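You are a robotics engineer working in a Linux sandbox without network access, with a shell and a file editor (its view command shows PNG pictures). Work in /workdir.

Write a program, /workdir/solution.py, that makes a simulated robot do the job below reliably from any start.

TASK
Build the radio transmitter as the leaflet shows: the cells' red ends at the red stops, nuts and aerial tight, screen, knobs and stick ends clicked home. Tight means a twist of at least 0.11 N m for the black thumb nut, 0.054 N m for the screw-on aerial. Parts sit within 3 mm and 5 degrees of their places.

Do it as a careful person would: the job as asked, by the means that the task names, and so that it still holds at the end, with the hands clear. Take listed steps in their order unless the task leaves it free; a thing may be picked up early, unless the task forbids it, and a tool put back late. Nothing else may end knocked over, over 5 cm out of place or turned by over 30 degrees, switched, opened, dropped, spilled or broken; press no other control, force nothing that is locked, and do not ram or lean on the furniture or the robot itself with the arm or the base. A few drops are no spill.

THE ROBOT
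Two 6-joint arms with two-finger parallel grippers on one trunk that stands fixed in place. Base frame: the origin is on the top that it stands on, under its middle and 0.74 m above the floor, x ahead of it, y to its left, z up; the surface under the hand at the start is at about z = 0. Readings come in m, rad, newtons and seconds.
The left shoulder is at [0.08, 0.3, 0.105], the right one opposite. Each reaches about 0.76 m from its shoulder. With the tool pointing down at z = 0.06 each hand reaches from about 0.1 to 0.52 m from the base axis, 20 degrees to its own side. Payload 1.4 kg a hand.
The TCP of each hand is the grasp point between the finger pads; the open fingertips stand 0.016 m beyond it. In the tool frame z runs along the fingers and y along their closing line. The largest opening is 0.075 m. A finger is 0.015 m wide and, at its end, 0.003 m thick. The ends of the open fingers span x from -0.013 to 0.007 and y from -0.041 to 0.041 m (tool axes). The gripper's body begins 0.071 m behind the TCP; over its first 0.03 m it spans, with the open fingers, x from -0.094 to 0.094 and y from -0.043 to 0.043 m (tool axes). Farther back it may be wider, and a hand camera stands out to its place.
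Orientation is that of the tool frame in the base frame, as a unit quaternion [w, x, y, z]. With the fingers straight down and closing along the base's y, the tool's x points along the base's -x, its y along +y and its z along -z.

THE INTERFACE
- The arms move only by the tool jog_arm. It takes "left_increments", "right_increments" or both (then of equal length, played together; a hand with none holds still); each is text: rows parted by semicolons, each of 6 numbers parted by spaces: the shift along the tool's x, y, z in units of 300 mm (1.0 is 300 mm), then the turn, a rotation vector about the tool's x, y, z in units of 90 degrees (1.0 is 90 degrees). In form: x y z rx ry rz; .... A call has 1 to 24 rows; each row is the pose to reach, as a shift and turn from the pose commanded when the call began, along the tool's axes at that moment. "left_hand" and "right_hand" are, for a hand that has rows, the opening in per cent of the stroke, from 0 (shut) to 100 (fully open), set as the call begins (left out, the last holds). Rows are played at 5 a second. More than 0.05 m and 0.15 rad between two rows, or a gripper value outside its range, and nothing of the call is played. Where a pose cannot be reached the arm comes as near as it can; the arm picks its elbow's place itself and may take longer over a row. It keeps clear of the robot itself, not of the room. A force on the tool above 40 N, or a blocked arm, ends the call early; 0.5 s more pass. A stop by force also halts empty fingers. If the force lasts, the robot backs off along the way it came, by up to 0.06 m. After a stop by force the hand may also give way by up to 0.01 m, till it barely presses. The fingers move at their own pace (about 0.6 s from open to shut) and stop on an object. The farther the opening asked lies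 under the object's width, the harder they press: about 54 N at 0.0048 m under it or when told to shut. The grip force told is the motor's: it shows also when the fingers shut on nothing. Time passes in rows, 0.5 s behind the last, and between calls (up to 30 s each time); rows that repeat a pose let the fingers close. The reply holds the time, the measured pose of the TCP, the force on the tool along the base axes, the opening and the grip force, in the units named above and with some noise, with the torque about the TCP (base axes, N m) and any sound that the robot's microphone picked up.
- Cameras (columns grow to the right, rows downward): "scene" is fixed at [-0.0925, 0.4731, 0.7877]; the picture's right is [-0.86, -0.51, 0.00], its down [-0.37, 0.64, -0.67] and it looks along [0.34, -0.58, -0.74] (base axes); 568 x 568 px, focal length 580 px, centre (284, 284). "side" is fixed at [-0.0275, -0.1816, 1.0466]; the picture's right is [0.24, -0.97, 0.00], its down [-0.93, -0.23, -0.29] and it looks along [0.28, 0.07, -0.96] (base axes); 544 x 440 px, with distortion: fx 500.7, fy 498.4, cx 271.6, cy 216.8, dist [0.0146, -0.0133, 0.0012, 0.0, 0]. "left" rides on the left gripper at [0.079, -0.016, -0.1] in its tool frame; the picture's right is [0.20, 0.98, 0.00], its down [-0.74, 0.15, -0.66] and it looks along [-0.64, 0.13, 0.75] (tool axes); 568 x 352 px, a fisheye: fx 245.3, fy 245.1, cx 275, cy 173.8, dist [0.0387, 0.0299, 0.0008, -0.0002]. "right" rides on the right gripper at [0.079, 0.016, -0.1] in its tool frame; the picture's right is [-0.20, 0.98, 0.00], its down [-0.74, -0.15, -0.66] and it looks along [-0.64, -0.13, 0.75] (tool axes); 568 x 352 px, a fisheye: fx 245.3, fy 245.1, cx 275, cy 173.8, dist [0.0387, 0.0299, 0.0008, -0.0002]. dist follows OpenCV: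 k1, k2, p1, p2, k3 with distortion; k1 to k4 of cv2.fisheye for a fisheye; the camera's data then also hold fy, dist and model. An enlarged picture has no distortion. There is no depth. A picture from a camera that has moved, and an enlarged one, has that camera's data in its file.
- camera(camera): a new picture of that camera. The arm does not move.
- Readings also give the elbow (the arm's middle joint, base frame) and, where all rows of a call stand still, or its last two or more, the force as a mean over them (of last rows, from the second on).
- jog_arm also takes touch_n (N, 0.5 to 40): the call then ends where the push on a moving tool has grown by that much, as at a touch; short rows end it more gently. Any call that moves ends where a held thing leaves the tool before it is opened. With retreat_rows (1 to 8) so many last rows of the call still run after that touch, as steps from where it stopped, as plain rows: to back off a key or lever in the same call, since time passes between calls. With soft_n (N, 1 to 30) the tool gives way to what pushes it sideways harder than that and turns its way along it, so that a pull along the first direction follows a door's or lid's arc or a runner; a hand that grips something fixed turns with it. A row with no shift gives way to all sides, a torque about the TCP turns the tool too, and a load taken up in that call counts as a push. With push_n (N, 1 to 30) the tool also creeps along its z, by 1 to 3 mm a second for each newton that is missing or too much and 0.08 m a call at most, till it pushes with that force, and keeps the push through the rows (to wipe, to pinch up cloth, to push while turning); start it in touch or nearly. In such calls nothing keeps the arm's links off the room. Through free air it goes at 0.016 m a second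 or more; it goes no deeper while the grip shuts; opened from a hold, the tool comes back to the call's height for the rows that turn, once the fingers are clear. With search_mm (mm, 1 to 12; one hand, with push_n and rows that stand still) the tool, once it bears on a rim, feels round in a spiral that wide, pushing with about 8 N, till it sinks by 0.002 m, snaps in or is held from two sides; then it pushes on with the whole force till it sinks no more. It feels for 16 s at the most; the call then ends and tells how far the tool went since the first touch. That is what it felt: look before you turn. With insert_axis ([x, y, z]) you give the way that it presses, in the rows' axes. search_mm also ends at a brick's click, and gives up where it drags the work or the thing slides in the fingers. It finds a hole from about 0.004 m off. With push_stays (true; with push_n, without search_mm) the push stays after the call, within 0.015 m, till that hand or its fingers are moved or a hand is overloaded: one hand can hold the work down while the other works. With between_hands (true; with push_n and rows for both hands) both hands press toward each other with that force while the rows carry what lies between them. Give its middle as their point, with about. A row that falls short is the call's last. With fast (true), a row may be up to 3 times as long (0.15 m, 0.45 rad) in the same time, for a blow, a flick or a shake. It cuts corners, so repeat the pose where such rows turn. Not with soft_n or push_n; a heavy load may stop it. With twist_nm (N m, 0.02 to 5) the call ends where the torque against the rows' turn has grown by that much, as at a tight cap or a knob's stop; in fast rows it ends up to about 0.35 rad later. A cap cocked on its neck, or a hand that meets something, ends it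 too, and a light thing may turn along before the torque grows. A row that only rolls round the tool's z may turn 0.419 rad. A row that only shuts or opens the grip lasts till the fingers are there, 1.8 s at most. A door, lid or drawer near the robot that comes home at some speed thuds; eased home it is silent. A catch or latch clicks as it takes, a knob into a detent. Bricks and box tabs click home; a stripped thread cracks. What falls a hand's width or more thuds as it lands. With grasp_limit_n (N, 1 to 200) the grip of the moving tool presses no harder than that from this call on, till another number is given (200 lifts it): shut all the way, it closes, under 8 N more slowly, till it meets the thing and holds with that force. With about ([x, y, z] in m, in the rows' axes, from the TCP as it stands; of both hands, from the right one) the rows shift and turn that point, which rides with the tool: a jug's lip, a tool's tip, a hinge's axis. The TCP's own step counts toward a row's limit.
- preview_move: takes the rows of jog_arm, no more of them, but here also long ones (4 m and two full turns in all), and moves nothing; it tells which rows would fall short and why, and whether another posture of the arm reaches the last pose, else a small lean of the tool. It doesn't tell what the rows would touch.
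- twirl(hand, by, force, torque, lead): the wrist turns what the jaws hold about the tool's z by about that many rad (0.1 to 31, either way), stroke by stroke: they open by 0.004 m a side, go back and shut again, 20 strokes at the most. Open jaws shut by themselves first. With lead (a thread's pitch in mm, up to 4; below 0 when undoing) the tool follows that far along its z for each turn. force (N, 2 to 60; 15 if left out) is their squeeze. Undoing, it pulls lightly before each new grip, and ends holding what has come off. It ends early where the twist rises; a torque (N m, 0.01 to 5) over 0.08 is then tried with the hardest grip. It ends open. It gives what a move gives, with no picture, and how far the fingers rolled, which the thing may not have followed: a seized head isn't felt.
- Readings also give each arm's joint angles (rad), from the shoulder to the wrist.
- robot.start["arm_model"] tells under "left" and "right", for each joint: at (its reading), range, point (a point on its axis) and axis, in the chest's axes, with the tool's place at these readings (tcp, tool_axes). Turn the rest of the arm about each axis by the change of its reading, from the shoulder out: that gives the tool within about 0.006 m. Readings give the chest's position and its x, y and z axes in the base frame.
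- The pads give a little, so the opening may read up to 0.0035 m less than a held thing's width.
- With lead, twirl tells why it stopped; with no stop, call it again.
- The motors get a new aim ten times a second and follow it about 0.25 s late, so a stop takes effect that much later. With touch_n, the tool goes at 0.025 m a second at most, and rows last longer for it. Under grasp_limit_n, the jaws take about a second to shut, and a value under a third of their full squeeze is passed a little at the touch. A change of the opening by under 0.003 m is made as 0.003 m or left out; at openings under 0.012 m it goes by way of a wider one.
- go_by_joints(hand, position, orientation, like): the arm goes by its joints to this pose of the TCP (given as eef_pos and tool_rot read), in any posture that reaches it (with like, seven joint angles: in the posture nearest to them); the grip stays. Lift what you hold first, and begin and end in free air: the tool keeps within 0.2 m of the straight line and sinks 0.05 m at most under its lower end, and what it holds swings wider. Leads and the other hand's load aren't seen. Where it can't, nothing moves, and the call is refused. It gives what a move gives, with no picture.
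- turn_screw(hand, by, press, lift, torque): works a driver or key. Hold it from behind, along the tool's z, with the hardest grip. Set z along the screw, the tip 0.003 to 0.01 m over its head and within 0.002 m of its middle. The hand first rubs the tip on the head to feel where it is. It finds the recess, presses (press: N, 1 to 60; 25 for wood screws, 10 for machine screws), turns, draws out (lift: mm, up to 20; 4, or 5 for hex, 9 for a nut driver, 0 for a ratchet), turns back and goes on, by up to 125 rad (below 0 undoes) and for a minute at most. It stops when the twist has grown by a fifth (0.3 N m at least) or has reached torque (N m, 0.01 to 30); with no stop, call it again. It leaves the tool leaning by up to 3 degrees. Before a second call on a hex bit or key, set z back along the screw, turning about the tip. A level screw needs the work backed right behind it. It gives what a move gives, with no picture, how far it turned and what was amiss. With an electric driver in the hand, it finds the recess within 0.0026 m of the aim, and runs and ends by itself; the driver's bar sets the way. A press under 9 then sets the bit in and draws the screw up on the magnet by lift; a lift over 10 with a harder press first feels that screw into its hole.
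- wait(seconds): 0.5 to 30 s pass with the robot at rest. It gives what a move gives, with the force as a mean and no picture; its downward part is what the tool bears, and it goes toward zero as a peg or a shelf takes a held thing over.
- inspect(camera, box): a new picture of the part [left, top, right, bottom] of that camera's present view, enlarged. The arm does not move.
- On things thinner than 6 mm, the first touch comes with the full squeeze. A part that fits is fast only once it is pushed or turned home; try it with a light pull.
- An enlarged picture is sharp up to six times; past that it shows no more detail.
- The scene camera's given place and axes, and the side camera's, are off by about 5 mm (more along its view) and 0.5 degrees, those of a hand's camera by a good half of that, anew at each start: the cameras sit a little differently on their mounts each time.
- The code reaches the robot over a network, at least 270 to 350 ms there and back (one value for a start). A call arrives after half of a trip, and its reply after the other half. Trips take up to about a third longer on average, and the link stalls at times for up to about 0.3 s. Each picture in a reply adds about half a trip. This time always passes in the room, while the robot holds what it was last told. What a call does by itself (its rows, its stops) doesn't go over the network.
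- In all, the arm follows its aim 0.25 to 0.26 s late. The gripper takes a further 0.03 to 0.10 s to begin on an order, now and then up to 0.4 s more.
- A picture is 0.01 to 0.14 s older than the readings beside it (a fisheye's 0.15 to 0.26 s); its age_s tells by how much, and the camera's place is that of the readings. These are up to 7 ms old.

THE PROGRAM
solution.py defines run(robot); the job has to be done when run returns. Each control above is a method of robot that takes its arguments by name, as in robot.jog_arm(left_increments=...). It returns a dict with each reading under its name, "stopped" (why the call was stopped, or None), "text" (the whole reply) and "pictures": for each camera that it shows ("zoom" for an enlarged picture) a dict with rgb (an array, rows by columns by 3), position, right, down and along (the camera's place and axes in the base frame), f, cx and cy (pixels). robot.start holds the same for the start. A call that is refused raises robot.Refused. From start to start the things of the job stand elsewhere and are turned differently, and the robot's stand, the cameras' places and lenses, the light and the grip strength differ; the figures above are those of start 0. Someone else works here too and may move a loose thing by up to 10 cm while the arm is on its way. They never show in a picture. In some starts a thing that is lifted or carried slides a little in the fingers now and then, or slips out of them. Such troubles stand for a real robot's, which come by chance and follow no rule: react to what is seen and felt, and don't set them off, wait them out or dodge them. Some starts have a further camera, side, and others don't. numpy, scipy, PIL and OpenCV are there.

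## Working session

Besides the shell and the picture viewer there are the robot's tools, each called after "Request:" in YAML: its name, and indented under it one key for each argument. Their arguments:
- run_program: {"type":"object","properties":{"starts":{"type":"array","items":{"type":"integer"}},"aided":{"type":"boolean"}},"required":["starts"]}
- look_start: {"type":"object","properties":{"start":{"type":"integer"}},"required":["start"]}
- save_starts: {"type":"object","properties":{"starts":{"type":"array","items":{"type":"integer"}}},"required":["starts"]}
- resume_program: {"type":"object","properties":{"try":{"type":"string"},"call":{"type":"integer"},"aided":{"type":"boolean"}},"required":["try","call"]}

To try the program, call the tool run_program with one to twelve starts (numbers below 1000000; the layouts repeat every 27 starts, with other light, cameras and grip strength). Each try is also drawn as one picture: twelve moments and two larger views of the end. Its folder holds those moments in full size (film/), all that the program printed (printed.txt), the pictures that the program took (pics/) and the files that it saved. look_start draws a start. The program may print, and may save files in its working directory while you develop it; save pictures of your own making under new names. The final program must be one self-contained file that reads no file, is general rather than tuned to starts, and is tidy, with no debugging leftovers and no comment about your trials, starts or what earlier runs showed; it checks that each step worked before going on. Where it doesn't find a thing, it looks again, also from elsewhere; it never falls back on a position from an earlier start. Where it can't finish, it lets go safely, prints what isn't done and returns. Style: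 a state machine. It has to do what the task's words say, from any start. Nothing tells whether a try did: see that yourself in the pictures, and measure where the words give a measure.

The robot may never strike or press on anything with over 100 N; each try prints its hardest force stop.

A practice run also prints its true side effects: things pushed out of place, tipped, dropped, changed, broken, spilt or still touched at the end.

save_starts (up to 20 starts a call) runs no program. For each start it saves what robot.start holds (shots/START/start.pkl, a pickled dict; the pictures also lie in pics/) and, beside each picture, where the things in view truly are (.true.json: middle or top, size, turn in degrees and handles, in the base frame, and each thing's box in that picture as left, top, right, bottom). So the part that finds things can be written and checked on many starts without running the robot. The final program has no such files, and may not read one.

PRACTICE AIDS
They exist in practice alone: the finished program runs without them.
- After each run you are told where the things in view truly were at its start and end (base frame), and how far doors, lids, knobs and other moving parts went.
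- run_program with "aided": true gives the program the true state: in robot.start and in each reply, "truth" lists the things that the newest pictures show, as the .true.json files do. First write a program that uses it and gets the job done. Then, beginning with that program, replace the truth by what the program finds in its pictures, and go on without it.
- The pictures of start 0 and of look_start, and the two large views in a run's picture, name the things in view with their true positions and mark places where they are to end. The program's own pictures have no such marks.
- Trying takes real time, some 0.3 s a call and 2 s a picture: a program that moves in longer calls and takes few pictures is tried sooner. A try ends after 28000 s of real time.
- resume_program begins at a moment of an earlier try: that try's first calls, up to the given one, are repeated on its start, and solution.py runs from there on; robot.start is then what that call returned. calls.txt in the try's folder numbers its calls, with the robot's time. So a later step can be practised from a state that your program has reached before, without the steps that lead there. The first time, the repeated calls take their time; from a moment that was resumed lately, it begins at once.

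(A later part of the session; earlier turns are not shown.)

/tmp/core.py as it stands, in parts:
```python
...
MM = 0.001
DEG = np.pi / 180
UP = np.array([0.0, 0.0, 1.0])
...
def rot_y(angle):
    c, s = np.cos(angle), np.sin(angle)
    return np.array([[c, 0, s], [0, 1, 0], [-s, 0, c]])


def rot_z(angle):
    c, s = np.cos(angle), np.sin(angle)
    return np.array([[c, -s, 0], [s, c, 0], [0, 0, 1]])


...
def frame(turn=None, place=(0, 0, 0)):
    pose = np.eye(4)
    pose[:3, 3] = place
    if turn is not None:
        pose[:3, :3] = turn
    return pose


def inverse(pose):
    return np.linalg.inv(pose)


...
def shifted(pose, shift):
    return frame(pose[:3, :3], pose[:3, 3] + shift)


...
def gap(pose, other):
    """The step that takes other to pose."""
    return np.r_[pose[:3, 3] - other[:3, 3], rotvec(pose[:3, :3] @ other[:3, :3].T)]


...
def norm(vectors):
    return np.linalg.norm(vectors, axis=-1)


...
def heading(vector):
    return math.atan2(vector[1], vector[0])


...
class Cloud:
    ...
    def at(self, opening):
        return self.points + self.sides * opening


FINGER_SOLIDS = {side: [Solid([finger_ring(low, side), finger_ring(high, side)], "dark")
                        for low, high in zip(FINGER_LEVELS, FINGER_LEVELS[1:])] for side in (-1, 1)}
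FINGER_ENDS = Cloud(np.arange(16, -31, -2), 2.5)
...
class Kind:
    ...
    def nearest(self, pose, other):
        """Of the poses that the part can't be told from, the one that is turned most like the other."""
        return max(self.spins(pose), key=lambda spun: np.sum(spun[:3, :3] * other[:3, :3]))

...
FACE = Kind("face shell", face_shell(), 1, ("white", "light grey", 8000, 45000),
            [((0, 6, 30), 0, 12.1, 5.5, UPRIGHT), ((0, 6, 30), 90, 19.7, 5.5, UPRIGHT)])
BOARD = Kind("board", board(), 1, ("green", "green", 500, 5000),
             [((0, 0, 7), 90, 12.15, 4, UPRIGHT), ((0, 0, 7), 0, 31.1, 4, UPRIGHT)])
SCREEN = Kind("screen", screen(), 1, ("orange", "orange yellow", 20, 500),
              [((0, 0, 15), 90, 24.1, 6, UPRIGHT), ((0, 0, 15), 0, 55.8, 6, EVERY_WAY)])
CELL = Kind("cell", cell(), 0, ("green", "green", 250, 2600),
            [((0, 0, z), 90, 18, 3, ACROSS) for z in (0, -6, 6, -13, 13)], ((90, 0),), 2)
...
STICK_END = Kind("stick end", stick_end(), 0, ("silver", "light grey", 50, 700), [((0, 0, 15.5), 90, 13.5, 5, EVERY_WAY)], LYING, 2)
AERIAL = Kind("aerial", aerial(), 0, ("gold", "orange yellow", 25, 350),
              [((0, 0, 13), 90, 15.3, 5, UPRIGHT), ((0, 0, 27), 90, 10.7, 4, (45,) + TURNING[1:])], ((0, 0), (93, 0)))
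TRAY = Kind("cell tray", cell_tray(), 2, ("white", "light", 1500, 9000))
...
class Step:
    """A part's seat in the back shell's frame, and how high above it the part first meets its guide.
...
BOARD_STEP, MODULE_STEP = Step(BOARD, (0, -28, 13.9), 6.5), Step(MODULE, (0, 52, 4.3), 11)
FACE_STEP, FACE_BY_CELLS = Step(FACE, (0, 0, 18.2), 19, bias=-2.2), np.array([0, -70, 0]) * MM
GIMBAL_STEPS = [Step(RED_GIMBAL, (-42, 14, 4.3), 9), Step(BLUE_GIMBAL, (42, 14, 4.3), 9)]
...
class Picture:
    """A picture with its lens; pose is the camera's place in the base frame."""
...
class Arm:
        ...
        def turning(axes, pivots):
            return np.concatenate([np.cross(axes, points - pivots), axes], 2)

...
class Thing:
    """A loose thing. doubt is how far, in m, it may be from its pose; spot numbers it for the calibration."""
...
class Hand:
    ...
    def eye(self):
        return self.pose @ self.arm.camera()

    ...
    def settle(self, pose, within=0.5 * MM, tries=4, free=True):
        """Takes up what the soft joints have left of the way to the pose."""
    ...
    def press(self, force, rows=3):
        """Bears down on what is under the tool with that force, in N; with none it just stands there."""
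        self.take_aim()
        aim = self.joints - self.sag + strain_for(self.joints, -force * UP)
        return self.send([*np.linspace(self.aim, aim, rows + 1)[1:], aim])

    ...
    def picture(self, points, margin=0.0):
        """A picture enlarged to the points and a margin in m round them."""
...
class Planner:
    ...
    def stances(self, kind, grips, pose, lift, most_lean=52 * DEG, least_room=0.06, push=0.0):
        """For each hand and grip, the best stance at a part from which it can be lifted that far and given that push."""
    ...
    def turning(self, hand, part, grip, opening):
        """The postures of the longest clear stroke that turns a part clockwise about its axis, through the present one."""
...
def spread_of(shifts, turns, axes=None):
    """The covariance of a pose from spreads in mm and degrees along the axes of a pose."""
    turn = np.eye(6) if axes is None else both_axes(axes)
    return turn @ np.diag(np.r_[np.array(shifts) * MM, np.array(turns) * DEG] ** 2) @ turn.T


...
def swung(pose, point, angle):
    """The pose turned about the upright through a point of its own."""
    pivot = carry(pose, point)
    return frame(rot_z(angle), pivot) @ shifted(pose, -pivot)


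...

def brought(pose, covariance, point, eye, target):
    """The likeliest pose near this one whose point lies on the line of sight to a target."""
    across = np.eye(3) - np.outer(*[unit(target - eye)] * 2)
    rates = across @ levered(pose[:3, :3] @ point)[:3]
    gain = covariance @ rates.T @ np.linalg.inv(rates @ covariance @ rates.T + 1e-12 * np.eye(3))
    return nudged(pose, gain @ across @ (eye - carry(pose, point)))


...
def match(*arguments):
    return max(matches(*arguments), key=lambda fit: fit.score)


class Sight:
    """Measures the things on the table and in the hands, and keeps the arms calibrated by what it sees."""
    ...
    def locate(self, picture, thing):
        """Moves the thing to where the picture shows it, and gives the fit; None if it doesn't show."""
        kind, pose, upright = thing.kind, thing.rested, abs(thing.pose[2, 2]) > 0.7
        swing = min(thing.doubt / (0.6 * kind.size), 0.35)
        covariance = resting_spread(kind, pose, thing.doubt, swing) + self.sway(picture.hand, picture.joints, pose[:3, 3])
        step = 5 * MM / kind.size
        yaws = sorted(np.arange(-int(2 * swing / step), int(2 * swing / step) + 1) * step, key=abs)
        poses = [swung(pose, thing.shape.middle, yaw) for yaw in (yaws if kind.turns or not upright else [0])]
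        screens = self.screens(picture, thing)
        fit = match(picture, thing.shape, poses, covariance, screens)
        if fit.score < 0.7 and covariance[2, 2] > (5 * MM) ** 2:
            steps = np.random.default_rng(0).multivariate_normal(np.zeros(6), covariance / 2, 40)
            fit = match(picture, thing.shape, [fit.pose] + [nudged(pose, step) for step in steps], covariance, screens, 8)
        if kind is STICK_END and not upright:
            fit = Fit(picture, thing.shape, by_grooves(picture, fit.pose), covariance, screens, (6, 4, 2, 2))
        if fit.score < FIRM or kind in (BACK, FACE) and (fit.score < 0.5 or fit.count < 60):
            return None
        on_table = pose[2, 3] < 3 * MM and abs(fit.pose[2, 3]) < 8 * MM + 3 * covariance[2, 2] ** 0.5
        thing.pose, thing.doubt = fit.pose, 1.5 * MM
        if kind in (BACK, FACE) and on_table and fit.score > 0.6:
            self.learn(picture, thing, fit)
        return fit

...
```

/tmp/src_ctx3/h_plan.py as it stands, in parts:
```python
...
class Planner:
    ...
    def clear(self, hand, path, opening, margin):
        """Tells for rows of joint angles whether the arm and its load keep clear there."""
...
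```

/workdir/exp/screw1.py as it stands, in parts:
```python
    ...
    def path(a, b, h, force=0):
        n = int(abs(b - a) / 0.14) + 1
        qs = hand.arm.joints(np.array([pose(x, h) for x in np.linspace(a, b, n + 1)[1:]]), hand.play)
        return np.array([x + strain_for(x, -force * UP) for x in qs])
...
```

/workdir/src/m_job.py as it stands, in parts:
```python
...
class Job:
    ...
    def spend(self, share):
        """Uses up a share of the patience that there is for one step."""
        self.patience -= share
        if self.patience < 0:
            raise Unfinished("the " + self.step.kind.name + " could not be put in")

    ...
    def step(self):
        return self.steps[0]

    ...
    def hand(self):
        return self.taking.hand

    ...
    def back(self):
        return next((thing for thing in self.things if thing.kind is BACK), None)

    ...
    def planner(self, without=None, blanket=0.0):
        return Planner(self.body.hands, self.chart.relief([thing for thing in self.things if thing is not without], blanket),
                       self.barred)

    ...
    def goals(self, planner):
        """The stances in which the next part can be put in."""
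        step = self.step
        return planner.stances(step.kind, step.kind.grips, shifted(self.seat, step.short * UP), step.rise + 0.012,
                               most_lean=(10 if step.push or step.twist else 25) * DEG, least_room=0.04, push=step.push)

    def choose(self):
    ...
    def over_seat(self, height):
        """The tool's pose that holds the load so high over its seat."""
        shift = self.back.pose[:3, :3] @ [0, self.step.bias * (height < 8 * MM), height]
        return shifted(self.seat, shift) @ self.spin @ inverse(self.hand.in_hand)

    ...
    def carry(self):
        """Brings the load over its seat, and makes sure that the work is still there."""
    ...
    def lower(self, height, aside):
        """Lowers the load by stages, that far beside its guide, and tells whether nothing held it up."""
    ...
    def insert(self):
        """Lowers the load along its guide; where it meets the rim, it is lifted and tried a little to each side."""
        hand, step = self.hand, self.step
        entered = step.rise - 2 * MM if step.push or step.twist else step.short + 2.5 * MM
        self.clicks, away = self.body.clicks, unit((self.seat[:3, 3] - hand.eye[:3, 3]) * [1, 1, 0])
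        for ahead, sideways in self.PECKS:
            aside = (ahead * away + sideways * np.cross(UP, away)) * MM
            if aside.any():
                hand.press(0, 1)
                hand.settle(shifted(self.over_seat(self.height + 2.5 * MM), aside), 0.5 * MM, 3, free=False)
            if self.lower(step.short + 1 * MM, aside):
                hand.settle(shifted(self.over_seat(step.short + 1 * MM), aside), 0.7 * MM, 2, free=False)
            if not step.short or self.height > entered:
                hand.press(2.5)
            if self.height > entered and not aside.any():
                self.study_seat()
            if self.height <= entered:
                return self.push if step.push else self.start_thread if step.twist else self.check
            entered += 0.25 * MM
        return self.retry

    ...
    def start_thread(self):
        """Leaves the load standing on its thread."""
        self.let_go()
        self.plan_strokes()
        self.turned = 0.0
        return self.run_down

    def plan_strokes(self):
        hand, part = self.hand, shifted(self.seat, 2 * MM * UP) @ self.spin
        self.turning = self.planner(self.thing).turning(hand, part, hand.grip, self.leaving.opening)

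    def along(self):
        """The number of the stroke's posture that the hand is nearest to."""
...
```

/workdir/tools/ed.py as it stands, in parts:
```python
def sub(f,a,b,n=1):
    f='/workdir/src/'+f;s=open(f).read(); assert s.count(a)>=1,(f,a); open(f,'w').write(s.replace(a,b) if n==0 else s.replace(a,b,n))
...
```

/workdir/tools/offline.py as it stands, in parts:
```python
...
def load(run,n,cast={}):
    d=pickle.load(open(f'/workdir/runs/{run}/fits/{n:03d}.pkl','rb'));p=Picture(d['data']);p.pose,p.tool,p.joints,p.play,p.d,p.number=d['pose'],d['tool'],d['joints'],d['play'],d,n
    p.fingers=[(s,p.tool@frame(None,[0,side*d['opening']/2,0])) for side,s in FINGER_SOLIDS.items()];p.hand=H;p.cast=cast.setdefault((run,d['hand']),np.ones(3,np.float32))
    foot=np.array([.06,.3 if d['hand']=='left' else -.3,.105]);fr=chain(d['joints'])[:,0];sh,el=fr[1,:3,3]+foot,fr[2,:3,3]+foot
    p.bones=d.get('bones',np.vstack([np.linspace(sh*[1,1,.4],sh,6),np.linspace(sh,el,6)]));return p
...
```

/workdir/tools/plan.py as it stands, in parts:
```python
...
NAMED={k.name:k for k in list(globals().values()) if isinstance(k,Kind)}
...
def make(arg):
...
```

```bash
cd /workdir; cat > /tmp/e5.py <<'EOF'
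from ed import *
sub('i_look.py','''def brought(pose''','''def rivals(kind, pose, eye):
    """Other poses in which a thing looks much the same: turned end for end, or a cell on, off or half on its tray."""
    if kind in (BOARD, SCREEN):
        return [swung(pose, kind.shape.middle, np.pi)]
    if kind is CELL and pose[2, 3] < 0.018:
        return [frame(rot_z(heading(pose[:3, 2])) @ rot_y(pitch * DEG), eye + (pose[:3, 3] - eye) * (eye[2] - z * MM) / (eye[2] - pose[2, 3]))
                for z, pitch in ((9, 90), (13, 90), (12, 84), (12, 96))]
    return []


def brought(pose''')
sub('i_look.py','''        if kind is STICK_END and not upright:''','''        for rival in rivals(kind, fit.pose, picture.pose[:3, 3]):
            fit = max(fit, match(picture, thing.shape, [rival], spread_of([2, 2, 0.7], [2, 2, 3]), screens), key=lambda fit: fit.score)
        if kind is STICK_END and not upright:''')
sub('i_look.py','(fit.score < 0.5 or fit.count < 60)','(fit.score < 0.46 or fit.count < 60)')
sub('c_parts.py','((0, 0, 27), 90, 10.7, 4,','((0, 0, 31), 90, 10.7, 4,')
sub('c_parts.py','FACE_STEP, FACE_BY_CELLS = Step(FACE, (0, 0, 18.2), 19, bias=-2.2), np.array([0, -70, 0]) * MM','FACE_STEP, FACE_BY_CELLS, RIM = Step(FACE, (0, 0, 18.2), 19, bias=-2.2), np.array([0, -70, 0]) * MM, 18 * MM')
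sub('m_job.py','''        return planner.stances(step.kind, step.kind.grips, shifted(self.seat, step.short * UP), step.rise + 0.012,
                               most_lean=(10 if step.push or step.twist else 25) * DEG, least_room=0.04, push=step.push)
''','''        stances = planner.stances(step.kind, step.kind.grips, shifted(self.seat, step.short * UP), step.rise + 0.012,
                                  most_lean=(10 if step.push or step.twist else 25) * DEG, least_room=0.04, push=step.push)
        for stance in stances.values() if step.twist else ():
            stance.cost += 0.22 * max(17 - len(planner.turning(stance.hand, stance.part, stance.grip, stance.opening)), 0)
        return stances
''')
sub('m_job.py','''        entered = step.rise - 2 * MM if step.push or step.twist else step.short + 2.5 * MM
''','''        fingertips = carry(inverse(self.back.pose) @ self.over_seat(0), FINGER_ENDS.at(hand.opening))[:, 2].min()
        short = max(step.short, RIM + MM - fingertips) if step.short else 0
        if short > step.short + 4 * MM:
            return self.put_aside
        entered = 5.7 * MM if step.push else step.rise - 2 * MM if step.twist else short + 2.5 * MM
''')
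sub('m_job.py','''            if self.lower(step.short + 1 * MM, aside):
                hand.settle(shifted(self.over_seat(step.short + 1 * MM), aside), 0.7 * MM, 2, free=False)
            if not step.short or''','''            if self.lower(short + MM, aside):
                hand.settle(shifted(self.over_seat(short + MM), aside), 0.7 * MM, 2, free=False)
            if not short or''')
sub('m_job.py','''                return self.run_down
        return self.check
''','''                return self.run_down
        if self.turned < 20 and self.patience > 0.5:
            self.spend(0.1)
            hand.press(0, 1)
            return self.run_down
        return self.check
''')
EOF
PYTHONPATH=tools python /tmp/e5.py; cat src/[a-y]_*.py > /tmp/core.py; cat > tools/relocate.py <<'EOF'
"""relocate.py kindname runs... : repeats Sight.locate on saved approach pictures"""
import sys,glob;sys.path.insert(0,'/workdir/tools')
from plan import *
kind=NAMED[sys.argv[1]]
for run in sorted(sum((glob.glob(f'/workdir/runs/{r}') for r in sys.argv[2:]),[])):
    cks=sorted(glob.glob(run+'/ck/*.pkl'))
    if not cks: continue
    j=make(cks[0]);j.things.clear();j.sight.sway=lambda *a:spread_of([1]*3,[.2]*3);out=[]
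    for f in sorted(glob.glob(run+'/fits/*.pkl')):
        d=pickle.load(open(f,'rb'))
        if not d['state'] or d['state'][0]!='approach': continue
        for name,pose,score,pp in d['fits']:
            if name==kind.name:
                p=Picture(d['data']);h=j.body.hands[d['hand']=='right'];p.pose=d['pose'];p.hand=h;p.joints=d['joints'];p.tool=d['tool']
                p.fingers=[(s,p.tool@frame(None,[0,side*d['opening']/2,0])) for side,s in FINGER_SOLIDS.items()]
                t=Thing(kind,pose,.004);fit=j.sight.locate(p,t)
                out.append('%s %.2f->%.2f turn %.0f z %.1f->%.1f tilt %.0f->%.0f'%(f[-7:-4],score,fit.score if fit else 0,np.degrees(norm(gap(t.pose,kind.nearest(pose,t.pose))[3:])),pose[2,3]*1e3,t.pose[2,3]*1e3,np.degrees(np.arccos(min(pose[2,2],1))),np.degrees(np.arccos(min(t.pose[2,2],1)))))
    print(run[-3:],*out[:4],sep=' | ')
EOF
export OMP_NUM_THREADS=1 OPENBLAS_NUM_THREADS=1; python tools/relocate.py board '024*'; python tools/relocate.py screen '024*' | cut -c1-60;  python tools/relocate.py cell '024*'
```

```text
162 | 038 0.83->0.83 turn 0 z -0.3->-0.3 tilt 0->0
163 | 038 0.65->0.74 turn 180 z -0.2->-0.3 tilt 0->1 | 048 0.75->0.85 turn 180 z -0.4->-0.4 tilt 0->0 | 058 0.73->0.82 turn 180 z -0.4->-0.4 tilt 0->0 | 068 0.74->0.85 turn 180 z -0.2->-0.1 tilt 0->0
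167 | 048 0.80->0.79 turn 0 z 0.1->0.0 tilt 0->0
168 | 043 0.79->0.81 turn 0 z -1.2->-1.2 tilt 0->0
169 | 042 0.79->0.79 turn 0 z 0.5->0.4 tilt 0->0 | 046 0.77->0.77 turn 0 z 0.1->0.1 tilt 0->0
173 | 036 0.87->0.87 turn 0 z -0.0->-0.0 tilt 0->0
174 | 037 0.74->0.74 turn 0 z 0.1->0.1 tilt 0->0
176 | 043 0.77->0.77 turn 0 z -1.6->-1.3 tilt 0->0
178 | 044 0.77->0.77 turn 0 z -0.7->-0.5 tilt 0->0 | 048 0.77->0.77 turn 0 z -0.6->-0.5 tilt 0->0
181 | 048 0.85->0.85 turn 0 z -1.4->-1.2 tilt 0->0
162 | 043 0.81->0.81 turn 0 z 1.0->0.9 tilt 0->0
163
167 | 053 0.80->0.80 turn 0 z -1.1->-0.9 tilt 0->0
168 | 048 0.80->0.80 turn 0 z 0.6->0.6 tilt 0->0
169 | 051 0.85->0.85 turn 0 z 0.4->0.4 tilt 0->0
173 | 041 0.75->0.75 turn 0 z 1.5->1.2 tilt 0->0
174 | 042 0.80->0.80 turn 0 z 1.2->1.2 tilt 0->0
176 | 048 0.77->0.77 turn 0 z 0.7->0.6 tilt 0->0
178 | 053 0.82->0.82 turn 0 z 0.4->0.4 tilt 0->0
181 | 053 0.76->0.76 turn 0 z 0.5->0.5 tilt 0->0
162 | 048 0.63->0.82 turn 12 z 11.0->12.7 tilt 80->91 | 055 0.96->0.96 turn 2 z 12.1->12.2 tilt 91->91 | 059 0.88->0.88 turn 4 z 6.9->6.9 tilt 90->90
163
167 | 058 0.94->0.94 turn 3 z 11.0->11.0 tilt 91->91 | 064 0.95->0.95 turn 3 z 11.0->11.0 tilt 91->91
168 | 053 0.85->0.85 turn 2 z 13.0->12.9 tilt 90->90 | 058 0.96->0.96 turn 1 z 11.1->11.2 tilt 89->89 | 062 0.95->0.95 turn 3 z 8.5->8.5 tilt 90->90
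169 | 056 0.89->0.89 turn 0 z 12.5->12.4 tilt 84->84 | 061 0.87->0.87 turn 6 z 11.4->11.4 tilt 87->87
173 | 046 0.77->0.78 turn 6 z 11.4->8.4 tilt 90->93 | 051 0.94->0.93 turn 7 z 8.5->8.4 tilt 91->90 | 055 0.95->0.95 turn 3 z 10.1->10.2 tilt 91->91
174 | 047 0.88->0.88 turn 2 z 9.3->9.3 tilt 90->90 | 052 0.84->0.84 turn 2 z 12.0->12.1 tilt 86->87
176 | 053 0.79->0.79 turn 3 z 11.1->11.1 tilt 91->91 | 059 0.96->0.96 turn 2 z 8.3->8.3 tilt 90->90 | 060 0.53->0.88 turn 3 z 11.7->11.8 tilt 91->93 | 061 0.90->0.90 turn 4 z 9.3->8.8 tilt 90->90
178 | 059 0.85->0.86 turn 1 z 14.0->13.7 tilt 90->90 | 066 0.82->0.83 turn 4 z 13.0->13.0 tilt 90->90
181 | 058 0.84->0.84 turn 0 z 13.2->13.1 tilt 90->90 | 062 0.89->0.89 turn 2 z 10.4->10.4 tilt 90->90 | 065 0.90->0.90 turn 3 z 9.8->9.8 tilt 90->90 | 070 0.89->0.90 turn 1 z 9.6->9.3 tilt 90->90
```

```bash
cd /workdir; sh() { awk -v a=$2 -v b=$3 '$1>=a && $1<=b' runs/024_start$1/log.txt | grep -v "ORACLE\|travel\|take_aim\|stroke\|$4" | sed 's/real.*//; s/jog_arm//; s/the commanded pose.*//; s/_hand//; s/array//g; s/^ *\([0-9]*\) *[0-9.]* */\1 /' | cut -c1-150; echo; }; sh 173 652 712 'glide\|guide\|==\|sweep\|load'; sh 173 782 800 'glide\|guide\|==\|sweep'; sh 178 380 395 '=='; sh 181 190 197 'glide\|=='; sh 181 230 237 'glide\|=='; grep 'locate \(back\|face\) shell True' runs/024_start173/log.txt | awk '{gsub(/[\[\]]/," "); if ($12^2+$13^2>16 && $1>84) print}' | cut -c1-130
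```

```text
652 pic 120 locate face shell True 0.84 400 moved [-0.53 -0.    0.46  0.07 -0.05  0.25] z 17.8 tilt 0.29
652 seated? knob 0.63 [ 0.09  0.1  -1.42 -0.44 -0.53 -0.09]
652 plan stick end [ 0.24 -0.38  0.01] 2 1.1s [('right', 90, '', 14, 28, 0.02, ([ 0.25, -0.38,  0.01])), ('right', 90, '', 14, 28, 0.01, ([0.15, 0.02,
658 pic 121 locate stick end True 0.574 342 moved [ -14.97   14.14    0.45    0.85   -0.98 -179.49] z 7.7 tilt 92.10
658 merit 0.689
658 plan stick end [ 0.24 -0.38  0.01] 2 1.1s [('right', -90, '', 14, 28, 0.02, ([ 0.23, -0.37,  0.01])), ('right', -90, '', 14, 28, 0.01, ([ 0.14, -0
663 pic 122 locate stick end True 0.583 342 moved [ 0.17 -0.17 -0.33 -2.43 -2.61 -0.37] z 7.4 tilt 88.53
663 merit 0.682
668 right {'right': 0.0} F [0.7, 0.9, -0.4] T 0.04 op 0.013 60.1  
679 pic 125 locate stick end True 0.617 344 moved [ 1.4   1.51  0.77  1.99 -0.59  0.32] z 7.6 tilt 88.02
679 plan stick end [ 0.14 -0.07  0.01] 2 1.3s [('left', 40, '', 14, 28, 0.27, ([ 0.14, -0.08,  0.01])), ('left', 40, '', 14, 28, 0.27, ([0.18, 0.08, 0
685 pic 126 locate stick end True 0.701 237 moved [-0.75 -1.62 -0.78 -1.63  0.07  0.09] z 6.8 tilt 89.64
685 merit 0.754
690 left {'left': 0.0} F [-0.5, -1.1, 1.3] T -0.01 op 0.0 46.4  
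692 plan stick end [ 0.14 -0.07  0.01] 2 1.2s [('right', -90, '', 14, 28, 0.01, ([ 0.14, -0.08,  0.01])), ('right', -90, '', 14, 28, 0.02, ([ 0.16, -0
698 pic 127 locate stick end False 0.098 344 moved [0. 0. 0. 0. 0. 0.] z 6.8 tilt 89.64
700 find stick end 1 1.4s 0.77 [0.4, -0.071] z0.0 0.51 [0.256, -0.186] z1.0
700 plan stick end [ 0.4  -0.07  0.01] 2 1.9s [('right', 0, 'rough', 21, 31, 1.17, ([ 0.4 , -0.06,  0.01])), ('right', 0, 'rough', 21, 31, 1.21, ([0.1
705 pic 129 locate stick end True 0.44 73 moved [-11.23  -5.05   0.08  -0.11   0.07   1.3 ] z 6.8 tilt 89.88
705 merit 0.547
705 plan stick end [ 0.39 -0.08  0.01] 2 1.3s None
705 plan stick end [ 0.14 -0.46  0.01] 2 1.1s [('right', -90, '', 14, 28, 0.07, ([ 0.15, -0.45,  0.01])), ('right', -90, '', 14, 28, 0.02, ([ 0.16, -0
710 pic 130 locate stick end True 0.659 343 moved [-4.57 -1.24 -0.34  1.67 -2.8  -0.63] z 8.4 tilt 90.49
710 merit 0.745

782 pic 143 locate face shell True 0.742 532 moved [-0.86 -0.01 -0.01  0.09  0.12 -0.2 ] z 18.0 tilt 0.28
782 seated? stick end 0.742 [ 0.72  0.02  1.18  0.53 -1.95  0.05]
782 plan stick end [ 0.39 -0.08  0.01] 1 1.7s None
784 pic 144 locate stick end False 0.0 0 moved [0. 0. 0. 0. 0. 0.] z 6.8 tilt 89.88
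788 find stick end 1 0.4s 0.73 [0.185, 0.017] z-0.0
788 plan stick end [0.19 0.02 0.01] 1 1.4s [('left', -90, '', 14, 28, 0.04, ([0.18, 0.02, 0.01])), ('left', -90, '', 14, 28, 0.02, ([0.14, 0.14, 0.01]
794 pic 146 locate stick end True 0.656 342 moved [-1.02 -0.62  2.15  1.72 -1.14 -2.08] z 8.7 tilt 90.31
794 merit 0.74
797 left {'left': 0.0} F [-0.1, -0.1, 1.3] T 0.04 op 0.013 59.2  
799 pic 147 load stick end True 0.475 off [-1.04 -0.14  0.36 -0.12 -0.4   0.6 ] 

383 plan red gimbal [0.15 0.16 0.02] 2 0.0s [('left', 0, '', 42, 56, 0.04, ([0.15, 0.16, 0.  ])), ('left', 0, '', 42, 56, 0.03, ([0.3 , 0.14, 0.  ]))]
388 pic 96 locate red gimbal False 0.189 700 moved [0. 0. 0. 0. 0. 0.] z 0.2 tilt 0.07
392 sweep [97, 98] wall -0.474
392 find red gimbal 2 0.5s 0.84 [0.065, 0.134] z1.0
392 plan red gimbal [0.07 0.13 0.03] 2 0.0s [('left', 0, '', 42, 56, 0.06, ([0.07, 0.13, 0.  ])), ('left', 0, '', 42, 56, 0.03, ([0.3 , 0.14, 0.  ]))]

190 pic 62 locate cell True 0.89 308 moved [-0.77 -0.45  0.39 -3.53 -1.69  0.08] z 10.4 tilt 89.55
190 merit 0.896
193 left {'left': 0.0} F [-0.4, 0.0, 1.5] T 0.01 op 0.017 55.0  
195 pic 63 load cell True 0.815 off [-0.74  0.03  1.44  0.   -0.73  0.44] 
196 left {} F [1.0, -0.1, -0.2] T 0.01 op 0.0 42.2 STOP stopped in row 5 (left hand): the held thing left the tool; 

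233 right {'right': 0.0} F [0.6, 0.1, 0.2] T 0.02 op 0.017 55.3  
235 pic 71 load cell True 0.8 off [-1.11  0.   -0.02 -0.07 -0.38 -0.06] 
236 right {} F [0.0, 0.1, -1.2] T -0.03 op 0.0 42.2 STOP stopped in row 5 (right hand): the held thing left the tool; 
```

```bash
cd /workdir; ls; ls runs | tail -20; wc -l src/*; df -h . | tail -1; free -m
```

```text
__pycache__
cands.pkl
exp
hard.pkl
pics
runs
shots
solution.py
src
start0
tools
view
021_start115
021_start116
021_start118
021_start119
021_start135
021_start136
022_start16
022_start23
022_start5
023_start5
024_start162
024_start163
024_start167
024_start168
024_start169
024_start173
024_start174
024_start176
024_start178
024_start181
      0 src/__pycache__
     96 src/a_head.py
    165 src/b_shapes.py
    272 src/c_parts.py
    161 src/d_vision.py
    210 src/e_arm.py
    123 src/f_world.py
    198 src/g_hand.py
    215 src/h_plan.py
    224 src/i_look.py
    194 src/j_find.py
    635 src/m_job.py
    169 src/z_dev.py
   2662 total
/dev/vda        252G   11G   71G  13% /
               total        used        free      shared  buff/cache   available
Mem:            3984         359        2019          13        1864        3625
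Swap:              0           0           0wc: src/__pycache__: Is a directory
```

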